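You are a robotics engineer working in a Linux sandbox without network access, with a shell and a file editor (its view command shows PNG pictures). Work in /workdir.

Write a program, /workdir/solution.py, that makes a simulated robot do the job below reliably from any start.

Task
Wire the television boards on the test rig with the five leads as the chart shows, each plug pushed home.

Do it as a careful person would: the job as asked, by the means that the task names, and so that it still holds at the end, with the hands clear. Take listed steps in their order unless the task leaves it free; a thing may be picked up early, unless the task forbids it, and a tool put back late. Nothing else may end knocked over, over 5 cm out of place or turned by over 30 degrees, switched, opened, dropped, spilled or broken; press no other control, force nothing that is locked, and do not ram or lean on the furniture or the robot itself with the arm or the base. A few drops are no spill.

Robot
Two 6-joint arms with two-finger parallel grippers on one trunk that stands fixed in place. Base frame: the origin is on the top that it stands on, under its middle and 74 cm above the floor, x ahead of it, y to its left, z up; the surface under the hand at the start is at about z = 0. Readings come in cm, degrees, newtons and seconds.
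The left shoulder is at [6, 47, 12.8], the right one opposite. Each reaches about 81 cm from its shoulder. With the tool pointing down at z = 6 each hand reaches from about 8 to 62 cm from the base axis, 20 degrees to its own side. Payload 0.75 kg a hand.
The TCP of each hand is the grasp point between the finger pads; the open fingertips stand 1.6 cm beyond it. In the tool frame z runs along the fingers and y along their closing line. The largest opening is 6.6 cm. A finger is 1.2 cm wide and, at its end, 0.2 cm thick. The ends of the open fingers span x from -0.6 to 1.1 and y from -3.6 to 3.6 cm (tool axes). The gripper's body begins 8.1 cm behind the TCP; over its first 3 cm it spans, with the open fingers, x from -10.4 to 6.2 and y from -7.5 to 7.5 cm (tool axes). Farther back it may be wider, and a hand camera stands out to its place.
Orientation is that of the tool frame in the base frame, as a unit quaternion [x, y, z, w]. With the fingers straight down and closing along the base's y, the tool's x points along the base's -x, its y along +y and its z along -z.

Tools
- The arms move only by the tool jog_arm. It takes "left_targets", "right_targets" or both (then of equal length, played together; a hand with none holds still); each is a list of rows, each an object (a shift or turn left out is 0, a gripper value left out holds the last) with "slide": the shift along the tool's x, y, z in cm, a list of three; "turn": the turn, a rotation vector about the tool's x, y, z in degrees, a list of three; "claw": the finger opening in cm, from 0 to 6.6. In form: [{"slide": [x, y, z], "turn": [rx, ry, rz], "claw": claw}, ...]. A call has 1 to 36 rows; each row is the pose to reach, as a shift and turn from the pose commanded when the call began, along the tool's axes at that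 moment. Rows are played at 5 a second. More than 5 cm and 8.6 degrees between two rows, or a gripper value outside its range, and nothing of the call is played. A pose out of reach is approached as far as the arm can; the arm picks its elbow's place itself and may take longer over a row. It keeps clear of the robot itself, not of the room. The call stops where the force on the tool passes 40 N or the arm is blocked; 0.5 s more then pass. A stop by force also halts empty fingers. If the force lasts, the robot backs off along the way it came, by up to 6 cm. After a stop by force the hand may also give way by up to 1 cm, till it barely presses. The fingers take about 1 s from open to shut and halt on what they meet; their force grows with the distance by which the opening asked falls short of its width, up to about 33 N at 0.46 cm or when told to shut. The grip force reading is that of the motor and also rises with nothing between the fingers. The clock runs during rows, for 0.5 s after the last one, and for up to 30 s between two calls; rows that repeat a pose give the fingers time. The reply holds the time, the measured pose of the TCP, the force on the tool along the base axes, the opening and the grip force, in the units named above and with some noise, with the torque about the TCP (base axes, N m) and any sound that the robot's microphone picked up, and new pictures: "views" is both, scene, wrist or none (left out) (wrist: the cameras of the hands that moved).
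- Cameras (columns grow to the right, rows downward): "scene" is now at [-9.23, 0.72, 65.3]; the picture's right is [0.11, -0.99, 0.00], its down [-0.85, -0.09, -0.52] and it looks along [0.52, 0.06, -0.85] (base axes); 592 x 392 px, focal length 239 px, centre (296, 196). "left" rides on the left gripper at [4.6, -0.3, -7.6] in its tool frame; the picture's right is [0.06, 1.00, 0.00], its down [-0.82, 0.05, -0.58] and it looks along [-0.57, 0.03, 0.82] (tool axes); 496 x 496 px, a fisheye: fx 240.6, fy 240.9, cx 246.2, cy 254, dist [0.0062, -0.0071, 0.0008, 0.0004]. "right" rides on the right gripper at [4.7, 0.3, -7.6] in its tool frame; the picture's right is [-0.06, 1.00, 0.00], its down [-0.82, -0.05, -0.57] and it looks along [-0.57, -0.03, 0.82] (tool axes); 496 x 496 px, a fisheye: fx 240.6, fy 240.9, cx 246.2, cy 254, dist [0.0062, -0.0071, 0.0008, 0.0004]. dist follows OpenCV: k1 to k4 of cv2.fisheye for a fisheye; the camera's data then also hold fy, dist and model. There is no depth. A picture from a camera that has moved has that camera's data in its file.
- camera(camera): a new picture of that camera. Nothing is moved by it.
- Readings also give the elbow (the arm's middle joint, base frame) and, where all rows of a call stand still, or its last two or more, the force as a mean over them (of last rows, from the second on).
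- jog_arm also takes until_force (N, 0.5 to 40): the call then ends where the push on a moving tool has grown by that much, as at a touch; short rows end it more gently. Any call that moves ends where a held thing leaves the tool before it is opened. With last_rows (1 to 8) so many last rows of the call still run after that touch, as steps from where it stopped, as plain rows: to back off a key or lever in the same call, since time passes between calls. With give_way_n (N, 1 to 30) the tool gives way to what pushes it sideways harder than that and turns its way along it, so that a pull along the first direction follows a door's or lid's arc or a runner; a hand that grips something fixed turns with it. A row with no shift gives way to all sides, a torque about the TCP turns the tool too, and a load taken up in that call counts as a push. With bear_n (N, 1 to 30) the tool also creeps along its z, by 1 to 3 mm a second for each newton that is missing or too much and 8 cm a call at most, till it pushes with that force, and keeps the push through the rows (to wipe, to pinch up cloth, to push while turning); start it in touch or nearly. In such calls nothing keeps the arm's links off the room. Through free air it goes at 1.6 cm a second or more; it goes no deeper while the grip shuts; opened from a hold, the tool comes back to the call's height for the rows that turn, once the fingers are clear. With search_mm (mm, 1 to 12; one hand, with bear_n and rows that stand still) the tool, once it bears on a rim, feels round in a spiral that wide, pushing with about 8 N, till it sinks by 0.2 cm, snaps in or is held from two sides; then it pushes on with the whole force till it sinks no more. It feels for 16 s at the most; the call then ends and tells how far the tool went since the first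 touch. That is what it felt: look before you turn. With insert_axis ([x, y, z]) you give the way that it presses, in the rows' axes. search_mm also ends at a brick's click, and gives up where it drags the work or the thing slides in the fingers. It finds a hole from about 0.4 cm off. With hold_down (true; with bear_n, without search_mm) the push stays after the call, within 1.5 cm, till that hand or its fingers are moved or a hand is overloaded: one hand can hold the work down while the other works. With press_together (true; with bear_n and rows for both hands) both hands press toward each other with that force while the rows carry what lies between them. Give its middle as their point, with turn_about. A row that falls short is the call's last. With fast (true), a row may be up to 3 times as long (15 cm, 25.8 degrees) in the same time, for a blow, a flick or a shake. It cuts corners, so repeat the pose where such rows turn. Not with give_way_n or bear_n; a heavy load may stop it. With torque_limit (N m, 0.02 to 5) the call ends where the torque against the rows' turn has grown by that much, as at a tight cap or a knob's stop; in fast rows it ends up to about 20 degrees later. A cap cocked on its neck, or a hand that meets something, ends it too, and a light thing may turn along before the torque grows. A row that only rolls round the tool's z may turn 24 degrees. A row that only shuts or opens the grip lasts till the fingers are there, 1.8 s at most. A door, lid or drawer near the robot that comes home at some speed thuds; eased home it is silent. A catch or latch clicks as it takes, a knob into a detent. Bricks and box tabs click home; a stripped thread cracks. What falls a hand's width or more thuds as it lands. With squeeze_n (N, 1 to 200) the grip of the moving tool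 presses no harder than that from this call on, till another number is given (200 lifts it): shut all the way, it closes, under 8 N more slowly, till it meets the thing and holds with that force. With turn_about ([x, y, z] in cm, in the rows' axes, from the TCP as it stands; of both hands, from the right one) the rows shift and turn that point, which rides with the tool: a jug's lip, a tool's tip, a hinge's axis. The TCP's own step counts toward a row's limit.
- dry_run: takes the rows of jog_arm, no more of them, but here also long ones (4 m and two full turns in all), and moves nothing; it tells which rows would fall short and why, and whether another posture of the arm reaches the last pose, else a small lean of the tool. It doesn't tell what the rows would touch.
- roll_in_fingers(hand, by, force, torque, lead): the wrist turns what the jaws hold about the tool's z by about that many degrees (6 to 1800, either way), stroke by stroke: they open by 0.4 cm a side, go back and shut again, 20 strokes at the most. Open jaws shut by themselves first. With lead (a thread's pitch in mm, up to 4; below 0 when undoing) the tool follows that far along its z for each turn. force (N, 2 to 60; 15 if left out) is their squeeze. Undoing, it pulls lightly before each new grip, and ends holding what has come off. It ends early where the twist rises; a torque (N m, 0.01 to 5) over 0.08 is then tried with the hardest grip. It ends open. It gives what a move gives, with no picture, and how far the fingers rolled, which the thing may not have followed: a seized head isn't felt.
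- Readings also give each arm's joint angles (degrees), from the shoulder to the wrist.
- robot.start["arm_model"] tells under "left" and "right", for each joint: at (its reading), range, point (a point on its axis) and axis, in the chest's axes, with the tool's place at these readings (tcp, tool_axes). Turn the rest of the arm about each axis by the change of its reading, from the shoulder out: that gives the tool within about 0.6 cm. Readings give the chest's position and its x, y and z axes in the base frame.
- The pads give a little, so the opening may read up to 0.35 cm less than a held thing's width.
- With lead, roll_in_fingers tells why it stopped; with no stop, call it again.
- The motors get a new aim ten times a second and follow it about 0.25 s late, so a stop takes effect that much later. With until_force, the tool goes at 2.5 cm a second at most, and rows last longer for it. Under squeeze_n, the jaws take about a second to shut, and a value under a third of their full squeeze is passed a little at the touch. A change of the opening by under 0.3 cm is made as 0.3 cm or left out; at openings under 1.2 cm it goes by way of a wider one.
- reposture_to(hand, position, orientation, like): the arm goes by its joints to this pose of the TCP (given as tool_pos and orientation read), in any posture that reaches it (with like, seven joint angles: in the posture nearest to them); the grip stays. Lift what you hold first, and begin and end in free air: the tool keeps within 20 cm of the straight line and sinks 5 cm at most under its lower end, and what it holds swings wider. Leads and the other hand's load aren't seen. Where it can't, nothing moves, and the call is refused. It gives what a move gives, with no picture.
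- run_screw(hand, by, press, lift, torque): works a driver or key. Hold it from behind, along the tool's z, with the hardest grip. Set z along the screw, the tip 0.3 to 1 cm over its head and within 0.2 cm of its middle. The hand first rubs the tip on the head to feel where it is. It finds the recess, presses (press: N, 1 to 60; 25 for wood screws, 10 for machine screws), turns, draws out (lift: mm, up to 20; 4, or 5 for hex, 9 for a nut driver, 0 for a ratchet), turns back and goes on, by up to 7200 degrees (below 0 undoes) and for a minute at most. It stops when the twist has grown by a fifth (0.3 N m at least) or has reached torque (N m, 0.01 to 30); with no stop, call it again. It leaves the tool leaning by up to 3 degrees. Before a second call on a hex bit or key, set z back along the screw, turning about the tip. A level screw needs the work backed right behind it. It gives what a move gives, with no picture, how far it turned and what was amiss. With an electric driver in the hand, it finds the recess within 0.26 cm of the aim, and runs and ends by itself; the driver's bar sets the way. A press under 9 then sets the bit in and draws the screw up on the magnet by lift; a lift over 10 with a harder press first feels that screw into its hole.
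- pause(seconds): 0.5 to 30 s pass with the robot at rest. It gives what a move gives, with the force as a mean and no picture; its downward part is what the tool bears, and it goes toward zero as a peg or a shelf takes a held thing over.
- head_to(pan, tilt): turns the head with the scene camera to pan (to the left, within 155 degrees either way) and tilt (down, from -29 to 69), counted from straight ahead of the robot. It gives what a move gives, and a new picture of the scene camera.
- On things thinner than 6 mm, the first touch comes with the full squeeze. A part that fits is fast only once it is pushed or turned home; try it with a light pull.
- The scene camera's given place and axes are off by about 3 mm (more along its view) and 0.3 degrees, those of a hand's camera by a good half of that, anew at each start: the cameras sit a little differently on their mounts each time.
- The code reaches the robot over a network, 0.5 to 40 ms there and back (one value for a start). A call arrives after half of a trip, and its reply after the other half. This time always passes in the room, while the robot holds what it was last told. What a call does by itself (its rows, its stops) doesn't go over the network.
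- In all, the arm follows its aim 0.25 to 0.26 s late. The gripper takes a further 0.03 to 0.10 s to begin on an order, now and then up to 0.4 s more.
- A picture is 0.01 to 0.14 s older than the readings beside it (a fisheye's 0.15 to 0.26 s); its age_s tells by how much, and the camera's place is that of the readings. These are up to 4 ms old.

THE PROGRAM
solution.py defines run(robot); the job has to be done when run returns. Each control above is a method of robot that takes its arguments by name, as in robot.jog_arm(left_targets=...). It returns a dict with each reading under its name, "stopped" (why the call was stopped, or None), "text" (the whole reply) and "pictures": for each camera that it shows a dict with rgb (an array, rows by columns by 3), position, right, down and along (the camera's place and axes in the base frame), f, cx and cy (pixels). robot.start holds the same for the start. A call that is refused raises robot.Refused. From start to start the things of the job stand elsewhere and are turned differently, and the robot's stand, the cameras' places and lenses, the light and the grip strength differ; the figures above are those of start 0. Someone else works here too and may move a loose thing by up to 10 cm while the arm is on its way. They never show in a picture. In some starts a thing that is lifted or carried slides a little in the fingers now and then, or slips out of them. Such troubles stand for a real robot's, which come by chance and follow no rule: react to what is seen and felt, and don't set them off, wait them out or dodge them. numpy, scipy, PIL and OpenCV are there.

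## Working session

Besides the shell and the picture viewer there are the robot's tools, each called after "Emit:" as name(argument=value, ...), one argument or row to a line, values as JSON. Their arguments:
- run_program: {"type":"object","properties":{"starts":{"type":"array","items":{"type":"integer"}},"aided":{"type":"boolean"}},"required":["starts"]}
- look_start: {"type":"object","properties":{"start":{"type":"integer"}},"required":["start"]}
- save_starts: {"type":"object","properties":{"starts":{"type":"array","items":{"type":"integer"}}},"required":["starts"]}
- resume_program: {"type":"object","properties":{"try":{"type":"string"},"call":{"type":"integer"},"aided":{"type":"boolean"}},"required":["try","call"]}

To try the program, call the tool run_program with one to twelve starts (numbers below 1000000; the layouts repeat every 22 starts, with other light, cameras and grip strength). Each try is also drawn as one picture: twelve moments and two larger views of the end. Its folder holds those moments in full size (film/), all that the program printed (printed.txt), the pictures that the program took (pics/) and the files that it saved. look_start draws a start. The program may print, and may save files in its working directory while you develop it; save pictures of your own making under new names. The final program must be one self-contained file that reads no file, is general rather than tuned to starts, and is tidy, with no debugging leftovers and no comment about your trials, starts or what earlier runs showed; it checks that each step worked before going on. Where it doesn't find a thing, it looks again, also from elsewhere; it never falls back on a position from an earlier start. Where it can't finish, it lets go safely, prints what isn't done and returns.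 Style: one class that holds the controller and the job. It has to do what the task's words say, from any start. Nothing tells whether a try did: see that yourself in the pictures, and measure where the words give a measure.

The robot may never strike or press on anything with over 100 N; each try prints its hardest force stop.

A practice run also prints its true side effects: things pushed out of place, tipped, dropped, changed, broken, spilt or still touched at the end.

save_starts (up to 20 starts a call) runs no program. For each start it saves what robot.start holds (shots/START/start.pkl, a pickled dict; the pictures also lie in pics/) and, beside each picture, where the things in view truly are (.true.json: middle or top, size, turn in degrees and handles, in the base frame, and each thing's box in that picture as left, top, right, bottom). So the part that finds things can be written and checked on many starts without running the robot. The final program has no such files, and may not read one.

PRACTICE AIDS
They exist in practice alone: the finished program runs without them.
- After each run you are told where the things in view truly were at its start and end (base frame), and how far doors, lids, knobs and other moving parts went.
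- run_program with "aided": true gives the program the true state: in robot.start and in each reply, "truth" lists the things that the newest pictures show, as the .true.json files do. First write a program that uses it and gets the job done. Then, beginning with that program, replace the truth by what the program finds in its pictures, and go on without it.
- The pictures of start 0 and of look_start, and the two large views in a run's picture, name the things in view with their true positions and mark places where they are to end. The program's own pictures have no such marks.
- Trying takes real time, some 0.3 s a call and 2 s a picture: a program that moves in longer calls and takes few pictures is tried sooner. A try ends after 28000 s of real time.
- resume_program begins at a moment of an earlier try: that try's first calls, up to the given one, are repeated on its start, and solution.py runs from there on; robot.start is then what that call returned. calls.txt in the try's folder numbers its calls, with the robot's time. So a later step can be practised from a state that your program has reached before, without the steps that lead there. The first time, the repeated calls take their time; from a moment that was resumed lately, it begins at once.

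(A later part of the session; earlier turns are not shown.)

```bash
cd /workdir && ls -la . src dev runs && cat src/10_head.py
```

```text
.:
total 36
drwxr-xr-x  8 agent agent 4096 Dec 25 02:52 .
drwxr-xr-x 22 root  root  4096 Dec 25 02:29 ..
drwxr-xr-x  3 agent agent 4096 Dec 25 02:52 dev
drwxr-xr-x  2 agent agent 4096 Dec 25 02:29 pics
drwxr-xr-x  6 agent agent 4096 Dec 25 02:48 runs
drwxr-xr-x 22 agent agent 4096 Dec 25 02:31 shots
-rw-r--r--  1 agent agent 2451 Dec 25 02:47 solution.py
drwxr-xr-x  2 agent agent 4096 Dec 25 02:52 src
drwxr-xr-x  3 agent agent 4096 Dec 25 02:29 start0

dev:
total 1540
drwxr-xr-x 3 agent agent   4096 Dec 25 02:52 .
drwxr-xr-x 8 agent agent   4096 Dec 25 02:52 ..
-rw-r--r-- 1 agent agent   5600 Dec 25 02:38 ba.py
-rw-r--r-- 1 agent agent   1828 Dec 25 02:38 ba2.py
-rw-r--r-- 1 agent agent   5578 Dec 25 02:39 ba3.py
-rw-r--r-- 1 agent agent   1521 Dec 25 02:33 base_explore.py
-rw-r--r-- 1 agent agent   1306 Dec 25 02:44 bl.py
-rw-r--r-- 1 agent agent   1584 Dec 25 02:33 cam.py
-rw-r--r-- 1 agent agent   1229 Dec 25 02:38 edge.py
-rw-r--r-- 1 agent agent   3207 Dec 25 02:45 fing.py
-rw-r--r-- 1 agent agent   1639 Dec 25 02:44 fr.py
-rw-r--r-- 1 agent agent   1537 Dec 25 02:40 kin.py
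-rw-r--r-- 1 agent agent   1479 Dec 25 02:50 lab.py
-rw-r--r-- 1 agent agent    413 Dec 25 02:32 mont.py
-rw-r--r-- 1 agent agent    723 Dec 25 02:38 pl0.py
-rw-r--r-- 1 agent agent 495540 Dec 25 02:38 poses0.pkl
-rw-r--r-- 1 agent agent 496176 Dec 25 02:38 poses1.pkl
-rw-r--r-- 1 agent agent 497913 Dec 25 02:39 poses2.pkl
-rw-r--r-- 1 agent agent   1033 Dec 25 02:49 st.py
-rw-r--r-- 1 agent agent   1028 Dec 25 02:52 t_scene.py
drwxr-xr-x 2 agent agent   4096 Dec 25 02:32 v

runs:
total 24
drwxr-xr-x 6 agent agent 4096 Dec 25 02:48 .
drwxr-xr-x 8 agent agent 4096 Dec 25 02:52 ..
drwxr-xr-x 3 agent agent 4096 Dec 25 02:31 002_start1
drwxr-xr-x 4 agent agent 4096 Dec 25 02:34 003_start0
drwxr-xr-x 4 agent agent 4096 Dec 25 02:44 004_start0
drwxr-xr-x 4 agent agent 4096 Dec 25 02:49 005_start0

src:
total 32
drwxr-xr-x 2 agent agent  4096 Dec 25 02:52 .
drwxr-xr-x 8 agent agent  4096 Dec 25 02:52 ..
-rw-r--r-- 1 agent agent 23052 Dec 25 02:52 10_head.py
"""Wire the television boards on the test rig as the chart shows.

The head camera reads the chart and finds the rig and the loose plugs.  The hand
cameras then do the fine work: a model of the rig's edges tells where the hand
truly is, and a model of the plug tells how the plug lies or is held.

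Lengths are in cm, angles in radians unless named otherwise, poses are 4 x 4
matrices.  The job is done in the rig's frame: x = 0 is the plane of the
sockets' faces with x pointing into them, y = 0 the middle of the main board and
z = 0 the table.  A plug's frame sits in the middle of its body, x toward its tip.
"""
from types import SimpleNamespace

import cv2
import numpy as np
from scipy.ndimage import gaussian_filter1d
from scipy.spatial.transform import Rotation

DEG = np.pi / 180
HANDS = ("left", "right")

# The rig; sockets are counted from the left, as on the chart.
SOCKET_Y = (29.41, 21.05, 15.14, 7.82, 2.61, -2.61, -7.82, -14.15, -20.36, -26.17)
WIDE_SOCKETS = (2, 3, 6, 7)
MOUTH_Z = 3.83
NAME_PLATES = ((26.04, 32.82), (11.96, 24.24), (-10.09, 10.09),
               (-16.84, -11.40), (-22.66, -18.04), (-28.50, -23.84))

# The leads: the hue of each as a direction among the colours, and its plugs' widths.
HUES = {"red": (2, -1, -1), "yellow": (1.15, 0.6, -1.75), "green": (-1.3, 1.7, -0.4),
        "blue": (-1.35, -0.3, 1.65), "black": None}
BODY_WIDTH = {"red": 1.4, "yellow": 1.4, "green": 1.4, "blue": 1.7, "black": 1.7}
BODY_HALF_LENGTH = 1.0
BODY_HALF_HEIGHT = 0.5
TIP_END = 1.7

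# A finger's outline as its hand camera sees it: tool axes, y counted from the pad.
FINGER_HEEL, FINGER_TOE = (0.848, 0.034, 1.764), (-0.138, -0.009, 1.644)
FINGER_FRONT, FINGER_BACK = (-2.864, 0.755, -5.882), (1.636, 2.07, -2.46)
FINGER_OUTLINE = (FINGER_BACK, FINGER_HEEL, FINGER_TOE, FINGER_FRONT, (-2.2, 0.75, -7.6),
                  (1.6, 3.3, -7.6), (2.4, 3.2, -5.4), (2.2, 4.2, -3.4))

# The joints from shoulder to wrist: stiffness (N cm per radian) and half the play that friction leaves.
JOINT_STIFFNESS = np.array([1.28, 5.5, 4.3, 1.15, 2.4, 0.15]) * 100 / DEG
JOINT_PLAY = np.array([0.20, 0.58, 0.45, 0.28, 0.28, 0.20]) * DEG

# How far an arm's readings may be off: joint zeros, the rig's place and turn,
# and a rest at the tool that holds only near the pose where it was seen.
ERROR_SPREAD = np.r_[np.array([0.7, 0.7, 0.7, 3.5, 3.5, 3.5]) * DEG, 0.8, 0.8, 0.3, 1.2 * DEG,
                     0.14, 0.14, 0.14, 0.45 * DEG, 0.45 * DEG, 0.45 * DEG]

TILT = 15 * DEG  # forward lean of the fingers, which lets the hand camera see the sockets' faces


# ---------------------------------------------------------------- poses

def pose(shift=(0, 0, 0), turn=(0, 0, 0)):
    """The pose with this origin and this rotation vector."""
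    matrix = np.eye(4)
    matrix[:3, :3] = cv2.Rodrigues(np.array(turn, float))[0]
    matrix[:3, 3] = shift
    return matrix


def twist(matrix):
    """A pose's origin and rotation vector as one vector of six."""
    return np.r_[matrix[:3, 3], Rotation.from_matrix(matrix[:3, :3]).as_rotvec()]


def inverse(matrix):
    result = np.eye(4)
    result[:3, :3] = matrix[:3, :3].T
    result[:3, 3] = -matrix[:3, :3].T @ matrix[:3, 3]
    return result


def apply(matrix, points):
    return np.asarray(points, float) @ matrix[:3, :3].T + matrix[:3, 3]


def heading(matrix):
    """The turn of a pose about the vertical, taken from its y axis."""
    return np.arctan2(-matrix[0, 1], matrix[1, 1])


def hand_pose(point, yaw=0.0, tilt=TILT):
    """The tool at a point, fingers down and leaning forward, its camera behind them."""
    return pose(point, (0, 0, yaw)) @ pose(turn=(0, np.pi - tilt, 0))


def between(start, end, share):
    step = twist(inverse(start) @ end) * share
    return start @ pose(step[:3], step[3:])


def unit(vectors):
    vectors = np.asarray(vectors, float)
    return vectors / np.maximum(np.linalg.norm(vectors, axis=-1, keepdims=True), 1e-12)


# ---------------------------------------------------------------- pictures

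def camera_pose(picture):
    """The camera's pose in the base frame, as given with the picture."""
    axes = np.array([picture["right"], picture["down"], picture["along"]], float).T
    return pose(picture["position"], Rotation.from_matrix(axes).as_rotvec())


def project(picture, points):
    """The pixels of points given in the camera's frame."""
    focal = np.array([picture["f"], picture.get("fy", picture["f"])])
    centre = np.array([picture["cx"], picture["cy"]])
    if picture.get("model") != "fisheye":
        return points[..., :2] / np.maximum(points[..., 2:], 1e-3) * focal + centre
    radius = np.maximum(np.hypot(points[..., 0], points[..., 1]), 1e-9)
    angle = np.arctan2(radius, points[..., 2])
    bent = angle * np.polyval([*picture["dist"][::-1], 1.0], angle ** 2)
    return points[..., :2] * (bent / radius)[..., None] * focal + centre


def sample(image, pixels, interpolation=cv2.INTER_LINEAR):
    """An image's values on a grid of pixel positions; zero outside it."""
    pixels = pixels.astype(np.float32)
    return cv2.remap(image, pixels[..., 0], pixels[..., 1], interpolation)


def ramp(values, low, high):
    return np.clip((values - low) / (high - low), 0, 1)


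def make_view(picture, camera, clear):
    """A picture with its camera's pose and the mask of its usable pixels, white balanced."""
    rgb = picture["rgb"].astype(np.float32)
    usable = rgb[clear]
    level = usable.mean(1)
    pale = (level > np.percentile(level, 40)) & (np.ptp(usable, axis=1) < 0.3 * level) & (usable.max(1) < 252)
    white = np.median(usable[pale] if pale.sum() > 200 else usable, axis=0)
    rgb *= 160 / np.maximum(white, 1)
    return SimpleNamespace(picture=picture, camera=camera, clear=clear, rgb=rgb, grey=rgb.mean(2))


def plane_view(view, frame, xs, ys):
    """A view's colours and usable mask on the grid xs by ys of a frame's plane z = 0."""
    grid = np.stack(np.broadcast_arrays(xs[:, None], ys[None, :], 0.0), -1)
    pixels = project(view.picture, apply(inverse(view.camera) @ frame, grid))
    return sample(view.rgb, pixels), sample(view.clear.astype(np.float32), pixels) > 0.99


def tint(rgb, colour):
    """How much of a lead's hue each pixel holds (for black: how dark it is), in grey levels."""
    if HUES[colour] is None:
        return -rgb.mean(-1)
    return rgb @ unit(HUES[colour]).astype(np.float32)


def saturation(rgb, colour):
    """A pixel's tint relative to its brightness, less what it holds of other hues."""
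    level = rgb.mean(-1)
    chroma = np.linalg.norm(rgb - level[..., None], axis=-1)
    along = tint(rgb, colour)
    across = np.sqrt(np.maximum(chroma ** 2 - along ** 2, 0))
    return (along - 1.2 * across) / (level + 25)


# ---------------------------------------------------------------- edge models

def edge_rows(start, end, faces, inward, spacing, channel=0, weight=1.0):
    """Sample points of one edge: place, direction, both faces' normals, brighter side, channel, weight."""
    start, end = np.array(start, float), np.array(end, float)
    count = max(1, round(np.linalg.norm(end - start) / spacing))
    return [np.r_[start + (end - start) * (k + 1) / (count + 1), unit(end - start), *faces, inward, channel, weight]
            for k in range(count)]


def box_rows(box, spacing, open_back=False, **kind):
    """The edges of a box that is brighter than what lies around it."""
    box, axes, rows = np.array(box, float), np.eye(3), []
    for axis, first, second in ((0, 1, 2), (1, 0, 2), (2, 0, 1)):
        for i, j in ((0, 0), (0, 1), (1, 0), (1, 1)):
            if open_back is not False and first == 0 and i == open_back:
                continue
            ends = box.copy()
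            ends[:, first], ends[:, second] = box[i, first], box[j, second]
            faces = (axes[first] * (2 * i - 1), axes[second] * (2 * j - 1))
            rows += edge_rows(*ends, faces, -faces[0] - faces[1], spacing, **kind)
    return rows


def edge_model(rows, boxes=()):
    rows = np.array(rows)
    return SimpleNamespace(points=rows[:, :3], along=rows[:, 3:6], faces=rows[:, 6:12].reshape(-1, 2, 3),
                           inward=rows[:, 12:15], channel=rows[:, 15].astype(int), weight=rows[:, 16],
                           boxes=np.array(boxes, float).reshape(-1, 2, 3))


def rig_model(plugged=()):
    """The sockets, their label blocks and the name plates; plugs in the given sockets hide a part."""
    rows, boxes = [], []
    flat = ((-1, 0, 0), (1, 0, 0))
    for socket, y in enumerate(SOCKET_Y):
        block, label = ((0, y - 1.05, 3.0), (1.49, y + 1.05, 4.68)), ((1.49, y - 2.27, 3.0), (3.06, y + 2.27, 4.64))
        rows += box_rows(block, 0.4, open_back=1) + box_rows(label, 0.5, weight=0.8)
        boxes += [block, label]
        half = 0.634 if socket in WIDE_SOCKETS else 0.478
        for side in (-1, 1):
            z = MOUTH_Z + side * 0.322
            rows += edge_rows((0, y - half, z), (0, y + half, z), flat, (0, 0, side), 0.25, weight=1.5)
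            rows += edge_rows((0, y + side * half, 3.51), (0, y + side * half, 4.15), flat, (0, side, 0), 0.3, weight=1.5)
        if socket in plugged:
            boxes += [((-2.2, y - 0.95, 3.25), (-0.03, y + 0.95, 4.45)), ((-6, y - 0.5, 3.0), (-2.2, y + 0.5, 4.2))]
    for low, high in NAME_PLATES:
        rows += edge_rows((0.395, low, 0.94), (0.395, high, 0.94), flat, (0, 0, -1), 0.6, weight=0.8)
        for y, side in ((low, 1), (high, -1)):
            rows += edge_rows((0.395, y, 0.05), (0.395, y, 0.9), flat, (0, side, 0), 0.4, weight=0.8)
    return edge_model(rows, boxes)


def plug_model(colour):
    """A plug's body, told by its tint (channel 1), and its pale tip."""
    half = BODY_WIDTH[colour] / 2
    body = ((-0.985, -half + 0.015, -0.475), (0.985, half - 0.015, 0.475))
    tip = ((0.985, -half + 0.3, -0.215), (TIP_END, half - 0.3, 0.215))
    sleeve = ((-2.5, -0.4, -0.36), (-0.985, 0.4, 0.36))
    return edge_model(box_rows(body, 0.22, channel=1) + box_rows(tip, 0.22, open_back=0), (body, tip, sleeve))


def finger_points(points, opening, side):
    return (np.array(points, float) + (0, opening / 2, 0)) * (1, side, 1)


def finger_model(opening):
    """The dark fingers' outlines in the tool's frame."""
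    rows, flat = [], ((1, 0, 0), (-1, 0, 0))
    for side in (-1, 1):
        back, heel, toe, front = finger_points(FINGER_OUTLINE[:4], opening, side)
        rows += edge_rows(toe, front, flat, (0, -side, 0), 0.5) + edge_rows(heel, toe, flat, (0, -side, 0), 0.4)
        rows += edge_rows(heel, 0.85 * back + 0.15 * heel, flat, (0, side, 0), 0.35)
    return edge_model(rows)


def lens_mask(picture):
    """The pixels that a camera's lens covers."""
    rows, columns = np.indices(picture["rgb"].shape[:2])
    if picture.get("model") != "fisheye":
        return rows >= 0
    return np.hypot(columns - picture["cx"], rows - picture["cy"]) < 255


def hand_mask(picture, mount, opening, margin=2):
    """The pixels of a hand camera that the hand itself leaves free."""
    covered = np.zeros(picture["rgb"].shape[:2], np.uint8)
    for side in (-1, 1):
        corners = finger_points(FINGER_OUTLINE, opening, side)
        outline = np.linspace(corners, np.roll(corners, -1, 0), 12, axis=1).reshape(-1, 3)
        cv2.fillPoly(covered, [project(picture, apply(inverse(mount), outline)).round().astype(np.int32)], 1)
    around = np.linspace(-9, 9, 25)[:, None] * (0, 1, 0) + (-2.3, 0, -6.3)
    rim = project(picture, apply(inverse(mount), around)).round().astype(np.int32)
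    cv2.fillPoly(covered, [np.r_[rim, rim[::-1] + (0, 400)].astype(np.int32)], 1)
    covered = cv2.dilate(covered, cv2.getStructuringElement(cv2.MORPH_ELLIPSE, (2 * margin + 1,) * 2))
    return lens_mask(picture) & (covered == 0)


# ---------------------------------------------------------------- fitting a model to a picture

def behind_boxes(points, eye, boxes):
    """Which points some box hides from the eye."""
    if not len(boxes):
        return np.zeros(len(points), bool)
    toward = eye - points
    toward = np.where(np.abs(toward) < 1e-9, 1e-9, toward)[:, None]
    low, high = (boxes[:, 0] + 0.02 - points[:, None]) / toward, (boxes[:, 1] - 0.02 - points[:, None]) / toward
    enter, leave = np.minimum(low, high).max(2), np.maximum(low, high).min(2)
    return ((leave > enter) & (leave > 0) & (enter < 1)).any(1)


def visible_edges(view, model, to_camera, clear):
    """The model's edge points in sight: index, pixel, normal toward the brighter side, and whether that side is known."""
    eye = inverse(to_camera)[:3, 3]
    facing = np.einsum("nij,nj->ni", model.faces, unit(eye - model.points))
    pixels = project(view.picture, apply(to_camera, model.points))
    cell = pixels.round().astype(int)
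    inside = ((cell >= 4) & (cell < np.array(clear.shape[::-1]) - 4)).all(1)
    index = np.flatnonzero(inside & (facing.max(1) > 0.08))
    index = index[clear[cell[index, 1], cell[index, 0]]]
    index = index[~behind_boxes(model.points[index], eye, model.boxes)]
    points, pixels = model.points[index], pixels[index]
    along = project(view.picture, apply(to_camera, points + 0.01 * model.along[index])) - pixels
    inward = project(view.picture, apply(to_camera, points + 0.01 * model.inward[index])) - pixels
    normals = unit(along[:, ::-1] * (1, -1))
    normals *= np.where((normals * inward).sum(1) < 0, -1, 1)[:, None]
    return index, pixels, normals, facing[index].min(1) < 0.12


def edge_offsets(channels, which, pixels, normals, signed, reach):
    """For each point, how far along its normal the nearest clear edge lies, and that edge's slope."""
    steps = np.arange(-reach - 3, reach + 3.01, 0.5)
    sideways = np.linspace(-1.8, 1.8, 4)[None, None, :, None] * (normals[:, ::-1] * (1, -1))[:, None, None]
    grid = (pixels[:, None, None] + steps[None, :, None, None] * normals[:, None, None] + sideways)
    profiles = np.array([sample(image, grid.reshape(len(pixels), -1, 2), cv2.INTER_CUBIC) for image in channels])
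    rows = np.arange(len(pixels))
    profiles = profiles[np.where(signed, which, 0), rows].reshape(len(pixels), len(steps), -1).mean(2)
    slope = 2 * gaussian_filter1d(profiles, 1.6, axis=1, order=1)
    slope = np.where(signed[:, None], slope, np.abs(slope))
    middle = slope[:, 1:-1]
    peaks = (middle >= slope[:, :-2]) & (middle > slope[:, 2:]) & (np.abs(steps[1:-1]) <= reach) & (middle > 0)
    merit = np.where(peaks, np.sqrt(np.abs(middle)) * np.exp(-(steps[1:-1] / reach) ** 2), 0)
    best = merit.argmax(1) + 1
    before, peak, after = slope[rows, best - 1], slope[rows, best], slope[rows, best + 1]
    offsets = steps[best] + 0.25 * (before - after) / np.minimum(before - 2 * peak + after, -1e-6)
    found = merit.max(1) > 0
    return np.where(found, offsets, 0), np.where(found, peak, 0)


def best_shift(channels, clear, model, edges, span, rolls):
    """The pixels to which a shift and one of the rolls best lay the edge points on the picture's edges."""
    index, pixels, normals, signed = edges
    slopes = []
    for image in channels:
        smooth = cv2.GaussianBlur(image, (0, 0), 1.2)
        slopes.append([np.pad(cv2.Sobel(smooth, cv2.CV_32F, *order) * clear / 8, span + 40) for order in ((1, 0), (0, 1))])
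    middle, size = pixels.mean(0), 2 * span + 1
    near = 1 - 0.15 * (np.hypot(*(np.indices((size, size)) - span)) / span) ** 2
    best_score, best_pixels = -np.inf, pixels
    for roll in rolls:
        rolled = middle + (pixels - middle) @ pose(turn=(0, 0, roll))[:2, :2].T
        score = np.zeros((size, size), np.float32)
        for k, (u, v), normal, known in zip(index, rolled.round().astype(int) + 40, normals, signed):
            across, down = (part[v:v + size, u:u + size] for part in slopes[model.channel[k] if known else 0])
            slope = np.tanh((across * normal[0] + down * normal[1]) / 9)
            score += model.weight[k] * (slope if known else 0.5 * np.abs(slope))
        score *= near
        if score.max() > best_score:
            v, u = np.unravel_index(score.argmax(), score.shape)
            best_score, best_pixels = score.max(), rolled + (u - span, v - span)
    return best_pixels


def fit_model(view, model, place, prior, channels=None, clear=None, span=0, rolls=(0,), reaches=(4, 3, 2, 2)):
    """The twist that lays a model on a view's edges.

    place(twist) gives the pose that takes the model into the camera's frame, and prior is the
    twist's covariance.  With span, the model is first sought that many pixels around.  The
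    result holds the twist, its covariance, and the number and share of edge points that agree.
    """
    channels = channels or [view.grey]
    clear = view.clear if clear is None else clear
    stiffness, state = np.linalg.inv(prior), np.zeros(6)
    result = SimpleNamespace(twist=state, covariance=prior, count=0, share=0.0)

    def settle(state, points, pixels, normals, weights, scale):
        def misses(state):
            return ((project(view.picture, apply(place(state), points)) - pixels) * normals).sum(1)
        for _ in range(3):
            miss = misses(state)
            slopes = np.array([(misses(state + step) - miss) / 1e-5 for step in np.eye(6) * 1e-5])
            trust = weights / (1 + (miss / scale) ** 2) / 0.7 ** 2
            information = (slopes * trust) @ slopes.T + stiffness
            state = state - np.linalg.solve(information, slopes @ (trust * miss) + stiffness @ state)
        return state, np.linalg.inv(information), misses(state)

    for reach in ((None,) if span else ()) + tuple(reaches):
        index, pixels, normals, signed = edges = visible_edges(view, model, place(state), clear)
        if len(index) < 8:
            return result
        points = model.points[index]
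        if reach is None:
            moved = best_shift(channels, clear, model, edges, span, rolls)
            both = np.repeat(np.eye(2), len(index), 0)
            state = settle(state, np.r_[points, points], np.r_[moved, moved], both, np.full(len(both), 2 / len(index)), 1e3)[0]
            continue
        offsets, slopes = edge_offsets(channels, model.channel[index], pixels, normals, signed, reach)
        weights = model.weight[index] * ramp(slopes, 1.5, 10) * np.where(signed, 1, 0.6)
        state, covariance, miss = settle(state, points, pixels + offsets[:, None] * normals, normals, weights, reach / 3.5)
    agree = (np.abs(miss) < 1.0) & (slopes > 3) & signed
    return SimpleNamespace(twist=state, covariance=covariance, count=int(agree.sum()), share=agree.sum() / max(signed.sum(), 1))


def fit_plug(view, colour, guess, spread, clear=None, **search):
    """A plug's pose near a guess, with the fit; spread is the guess's uncertainty along and about the plug's axes."""
    to_camera = inverse(view.camera) @ guess
    prior = np.diag(np.square(spread)) if np.ndim(spread) == 1 else spread
    fit = fit_model(view, plug_model(colour), lambda x: to_camera @ pose(x[:3], x[3:]), prior,
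                    [view.grey, tint(view.rgb, colour)], clear, **search)
    fit.pose = guess @ pose(fit.twist[:3], fit.twist[3:])
    return fit


# ---------------------------------------------------------------- finding things

def find_rig(view):
    """The rig's pose in the frame of the view's camera pose, from its blue main board and its edges."""
    xs, ys = np.arange(15, 70, 0.25), np.arange(-45, 45, 0.25)
    rgb, _ = plane_view(view, pose((0, 0, 3.0)), xs, ys)
    blue = ((rgb[..., 2] - rgb[..., 0]) / (rgb.mean(2) + 25) > 0.25).astype(np.uint8)
    blue = cv2.morphologyEx(cv2.morphologyEx(blue, cv2.MORPH_CLOSE, np.ones((5, 5))), cv2.MORPH_OPEN, np.ones((7, 7)))
    count, labels, stats, _ = cv2.connectedComponentsWithStats(blue)
    if count < 2:
        return None
    rows, columns = np.nonzero(labels == 1 + stats[1:, cv2.CC_STAT_AREA].argmax())
    if not 17 < np.ptp(ys[columns]) < 25:
        return None
    guess = pose((np.percentile(xs[rows], 98) - 11.3, (ys[columns].min() + ys[columns].max()) / 2, 0))
    to_camera = inverse(view.camera) @ guess
    prior = np.diag(np.square((2, 2, 0.01, 1e-4, 1e-4, 8 * DEG)))
    fit = fit_model(view, rig_model(), lambda x: to_camera @ pose(x[:3], x[3:]), prior,
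                    span=7, rolls=np.arange(-8, 8.1, 1.0) * DEG, reaches=(1.5, 1.5))
    return guess @ pose(fit.twist[:3], fit.twist[3:]) if fit.share > 0.3 else None


def plug_kernels(colour, yaw, step):
    """Masks of a plug seen from above: body, its flanks, tip, the tip's flanks, cord and the cord's flanks."""
    reach = np.arange(-round(3.4 / step), round(3.4 / step) + 1) * step
    along = reach[:, None] * np.cos(yaw) + reach[None, :] * np.sin(yaw)
    across = np.abs(reach[None, :] * np.cos(yaw) - reach[:, None] * np.sin(yaw))
    half = BODY_WIDTH[colour] / 2
    kernels = []
    for back, front, inner, outer in ((-0.85, 0.85, -1, half - 0.12), (-0.9, 0.9, half + 0.35, half + 0.8),
                                      (1.2, 1.65, -1, half - 0.35), (1.35, 2.4, -1, half),
                                      (-2.9, -1.3, -1, 0.2), (-2.9, -1.5, 0.65, 1.1)):
        mask = ramp(np.minimum(np.minimum(along - back, front - along), np.minimum(across - inner, outer - across)),
                    -step / 2, step / 2)
        kernels.append((mask / mask.sum()).astype(np.float32))
    return kernels


def find_plugs(view, colour, xs, ys):
    """The plugs of a colour that lie on the table within the grid xs by ys, as (score, pose), best first."""
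    step = xs[1] - xs[0]
    rgb, seen = plane_view(view, pose((0, 0, 0.7)), xs, ys)
    seen &= (xs < 0.3)[:, None]
    grey = np.where(seen, rgb.mean(2), 0).astype(np.float32)
    disc = cv2.getStructuringElement(cv2.MORPH_ELLIPSE, (round(3.2 / step) | 1,) * 2)
    table = cv2.morphologyEx(cv2.morphologyEx(grey, cv2.MORPH_OPEN, np.ones((round(1.1 / step) | 1,) * 2)), cv2.MORPH_CLOSE, disc)
    light = grey / np.maximum(table, 20)
    if HUES[colour] is None:
        plain = 1 - ramp(np.ptp(rgb, axis=2) / (grey + 25), 0.16, 0.3)
        match = ramp(1 - light, 0.12, 0.38) * plain
    else:
        match = ramp(saturation(rgb, colour), 0.04, 0.2)
    match = (match * seen).astype(np.float32)
    pale = (ramp(light, 0.8, 1.3) * seen * (1 - match)).astype(np.float32)
    best, best_yaw = np.zeros_like(match), np.zeros_like(match)
    for yaw in np.arange(-180, 180, 7.5) * DEG:
        body, flanks, tip, front, cord, beside = plug_kernels(colour, yaw, step)
        filled = cv2.filter2D(match, -1, body)
        shape = cv2.filter2D(match, -1, 0.35 * (cord - beside) - 0.6 * flanks - 0.3 * front) + 0.25 * cv2.filter2D(pale, -1, tip)
        score = np.where(filled > 0.6, filled + shape, 0)
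        best_yaw[score > best] = yaw
        best = np.maximum(best, score)
    found = []
    while best.max() > 0.75 and len(found) < 4:
        i, j = np.unravel_index(best.argmax(), best.shape)
        found.append((float(best[i, j]), pose((xs[i], ys[j], BODY_HALF_HEIGHT), (0, 0, best_yaw[i, j]))))
        best[np.hypot(xs[:, None] - xs[i], ys[None, :] - ys[j]) < 1.5] = 0
    return found
```

```bash
cd /workdir && cat dev/kin.py dev/base_explore.py dev/t_scene.py dev/mont.py; cat dev/cam.py | head -80
```

```text
from ba import *
def fk(m,q,chest):
    R=np.eye(3); t=np.zeros(3); ax=[];pt=[]
    for a,p,q0,qi in zip(m['axis'],m['point'],m['at'],q):
        a=np.array(a,float)
        if not a.any(): continue
        a=R@a/np.linalg.norm(a); p=R@p+t; ax.append(a); pt.append(p+chest)
        D=Rot.from_rotvec(a*np.radians(qi-q0)).as_matrix(); R=D@R; t=D@(t-p)+p
    return np.array(ax),np.array(pt),R@m['tcp']+t+chest
if __name__=='__main__':
    V=[C for C in load('runs/003_start0/log.pkl') if C.tag!='plug']
    poses,masks,g=pickle.load(open('dev/poses2.pkl','rb'))
    S=pickle.load(open('shots/0/start.pkl','rb'))
    org=np.array([g['ox'],g['oy'],g['oz']]);Ro=Rot.from_euler('z',g['oyaw']).as_matrix()
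    for h in ('left','right'):
        A=[];b=[]
        for C,pose in zip(V,poses):
            if C.hand!=h: continue
            ax,pt,tcp=fk(S['arm_model'][h],C.rep[h+'_joint angles'],np.array(S['chest position']))
            Q=Rot.from_quat(C.rep[h+'_orientation']).as_matrix()
            print((tcp-C.rep[h+'_tool_pos']).round(2),C.rep[h+'_joint angles'],(Q.T@(C.p-C.rep[h+'_tool_pos'])).round(2))
            J=np.r_[np.cross(ax,C.p-pt).T,ax.T*20]*np.pi/180
            Mt=np.r_[Q,np.zeros((3,3))]
            A.append(np.c_[J,Mt]); b.append(np.r_[Ro@pose[0]+org-C.p,Rot.from_matrix(Ro@pose[1]@C.R.T).as_rotvec()*20])
        A=np.concatenate(A); b=np.concatenate(b)
        x=np.linalg.solve(A.T@A+np.diag([0.001]*6+[0.1]*3),A.T@b); print(h,x.round(2))
        r=(b-A@x).reshape(-1,6); r[:,3:]*=180/np.pi/20; print(r.round(2))
import numpy as np, pickle, time
from scipy.spatial.transform import Rotation as Rot
def tool_R(yaw=0,tilt=0):
    a=np.radians(tilt)
    R=np.array([[-np.cos(a),0,-np.sin(a)],[0,1,0],[np.sin(a),0,-np.cos(a)]]).T
    return Rot.from_euler('z',yaw,degrees=True).as_matrix()@R
class B:
    def __init__(s,robot):
        s.r=robot; s.last=robot.start; s.log=[]; s.cmd={h:s.pose(h) for h in ('left','right')}
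    def pose(s,h):
        return np.array(s.last[h+'_tool_pos'],float),Rot.from_quat(s.last[h+'_orientation']).as_matrix()
    def note(s,tag,rep):
        s.log.append((tag,rep,{h:(c[0].copy(),c[1].copy()) for h,c in s.cmd.items()}))
        if 'left_tool_pos' in rep: s.last=rep
    def go(s,h,p,R,claw=None,step=3.0,hold=0,tag='',**kw):
        p=np.array(p,float); p0,R0=s.cmd[h]
        d=R0.T@(p-p0); w=Rot.from_matrix(R0.T@R).as_rotvec(degrees=True)
        n=int(max(1,np.ceil(np.linalg.norm(d)/step),np.ceil(np.linalg.norm(w)/7)))
        rows=[dict(slide=list(d*min(k,n)/n),turn=list(w*min(k,n)/n)) for k in range(1,n+1+hold)]
        if claw is not None:
            for r in rows: r['claw']=claw
        rep=s.r.jog_arm(**{h+'_targets':rows},**kw)
        s.cmd[h]=(p,R); s.note(tag,rep)
        q,Q=s.pose(h)
        print(tag,h,'t',rep['time'],'cmd',p.round(2),'err',(q-p).round(2),Rot.from_matrix(Q@R.T).as_rotvec(degrees=True).round(2),'F',rep[h+'_force'],'w',rep[h+'_width'],rep[h+'_grasp_force'],rep['stopped'])
        return rep
    def save(s):
        pickle.dump(s.log,open('log.pkl','wb'))
import sys,pickle,json,time; sys.path.insert(0,'dev')
exec(open('src/10_head.py').read())
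from mont import mont
np.set_printoptions(linewidth=200,suppress=True,precision=2)
ims=[]
for s in range(20):
    S=pickle.load(open(f'shots/{s}/start.pkl','rb')); P=S['pictures']['scene']
    v=make_view(P,camera_pose(P),lens_mask(P)); t0=time.time(); rig=find_rig(v); t1=time.time()
    if rig is None: print(s,'no rig'); continue
    v.camera=inverse(rig)@v.camera
    T=json.load(open(f'shots/{s}/pics/000_scene.true.json'))['things']; out=[]
    for c in HUES:
        F=find_plugs(v,c,np.arange(-30,2,0.2),np.arange(-50,52,0.2)); tr=[t for t in T if t['name']==c+' plug']
        for sc,p in F:
            q=rig@p; cen=apply(q,(0.35,0,0)); t=min(tr,key=lambda t:np.linalg.norm(cen-t['centre']))
            out.append(f"{c[:3]} {sc:.2f} {np.linalg.norm((cen-t['centre'])[:2]):.1f} {(heading(q)/DEG-t['yaw']-90+180)%360-180:.0f};")
    print(s,rig[:2,3],round(heading(rig)/DEG,1),len(out),' '.join(out))
print(t1-t0,time.time()-t1)
import cv2, numpy as np, sys
def mont(ims, cols, scale=1):
    h=max(i.shape[0] for i in ims); w=max(i.shape[1] for i in ims)
    rows=(len(ims)+cols-1)//cols
    M=np.zeros((rows*h,cols*w,3),np.uint8)
    for k,i in enumerate(ims):
        M[(k//cols)*h:(k//cols)*h+i.shape[0],(k%cols)*w:(k%cols)*w+i.shape[1]]=i
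    if scale!=1: M=cv2.resize(M,None,fx=scale,fy=scale,interpolation=cv2.INTER_CUBIC)
    return M
import numpy as np, cv2, json, pickle
class Cam:
    def __init__(s,p):
        s.p=np.array(p['position'],float); s.R=np.array([p['right'],p['down'],p['along']],float).T
        u,_,vt=np.linalg.svd(s.R); s.R=u@vt
        s.f=np.array([p['f'],p.get('fy',p['f'])]); s.c=np.array([p['cx'],p['cy']]); s.k=p.get('dist'); s.rgb=p.get('rgb')
        s.fish=p.get('model')=='fisheye'
    def proj_c(s,X):
        X=np.asarray(X,float)
        if not s.fish: return X[...,:2]/X[...,2:]*s.f+s.c
        r=np.hypot(X[...,0],X[...,1]); t=np.arctan2(r,X[...,2]); t2=t*t; k=s.k
        td=t*(1+t2*(k[0]+t2*(k[1]+t2*(k[2]+t2*k[3]))))
        return X[...,:2]*(td/np.maximum(r,1e-9))[...,None]*s.f+s.c
    def proj(s,X): return s.proj_c((np.asarray(X,float)-s.p)@s.R)
    def ray_c(s,uv):
        m=(np.asarray(uv,float)-s.c)/s.f
        if not s.fish:
            d=np.concatenate([m,np.ones(m.shape[:-1]+(1,))],-1); return d/np.linalg.norm(d,axis=-1,keepdims=True)
        td=np.linalg.norm(m,axis=-1); t=td.copy(); k=s.k
        for _ in range(6):
            t2=t*t; t=td/(1+t2*(k[0]+t2*(k[1]+t2*(k[2]+t2*k[3]))))
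        return np.concatenate([m*(np.sin(t)/np.maximum(td,1e-9))[...,None],np.cos(t)[...,None]],-1)
    def ray(s,uv): return s.ray_c(uv)@s.R.T
    def hit(s,uv,z):
        d=s.ray(uv); return s.p+d*((z-s.p[2])/d[...,2])[...,None]
def top(c,z,x0,x1,y0,y1,res):
    xs=np.arange(x1,x0,-res); ys=np.arange(y1,y0,-res)
    G=np.stack(np.broadcast_arrays(xs[:,None],ys[None,:],z),-1)
    uv=c.proj(G).astype(np.float32)
    return cv2.remap(c.rgb,uv[...,0],uv[...,1],cv2.INTER_CUBIC)
```

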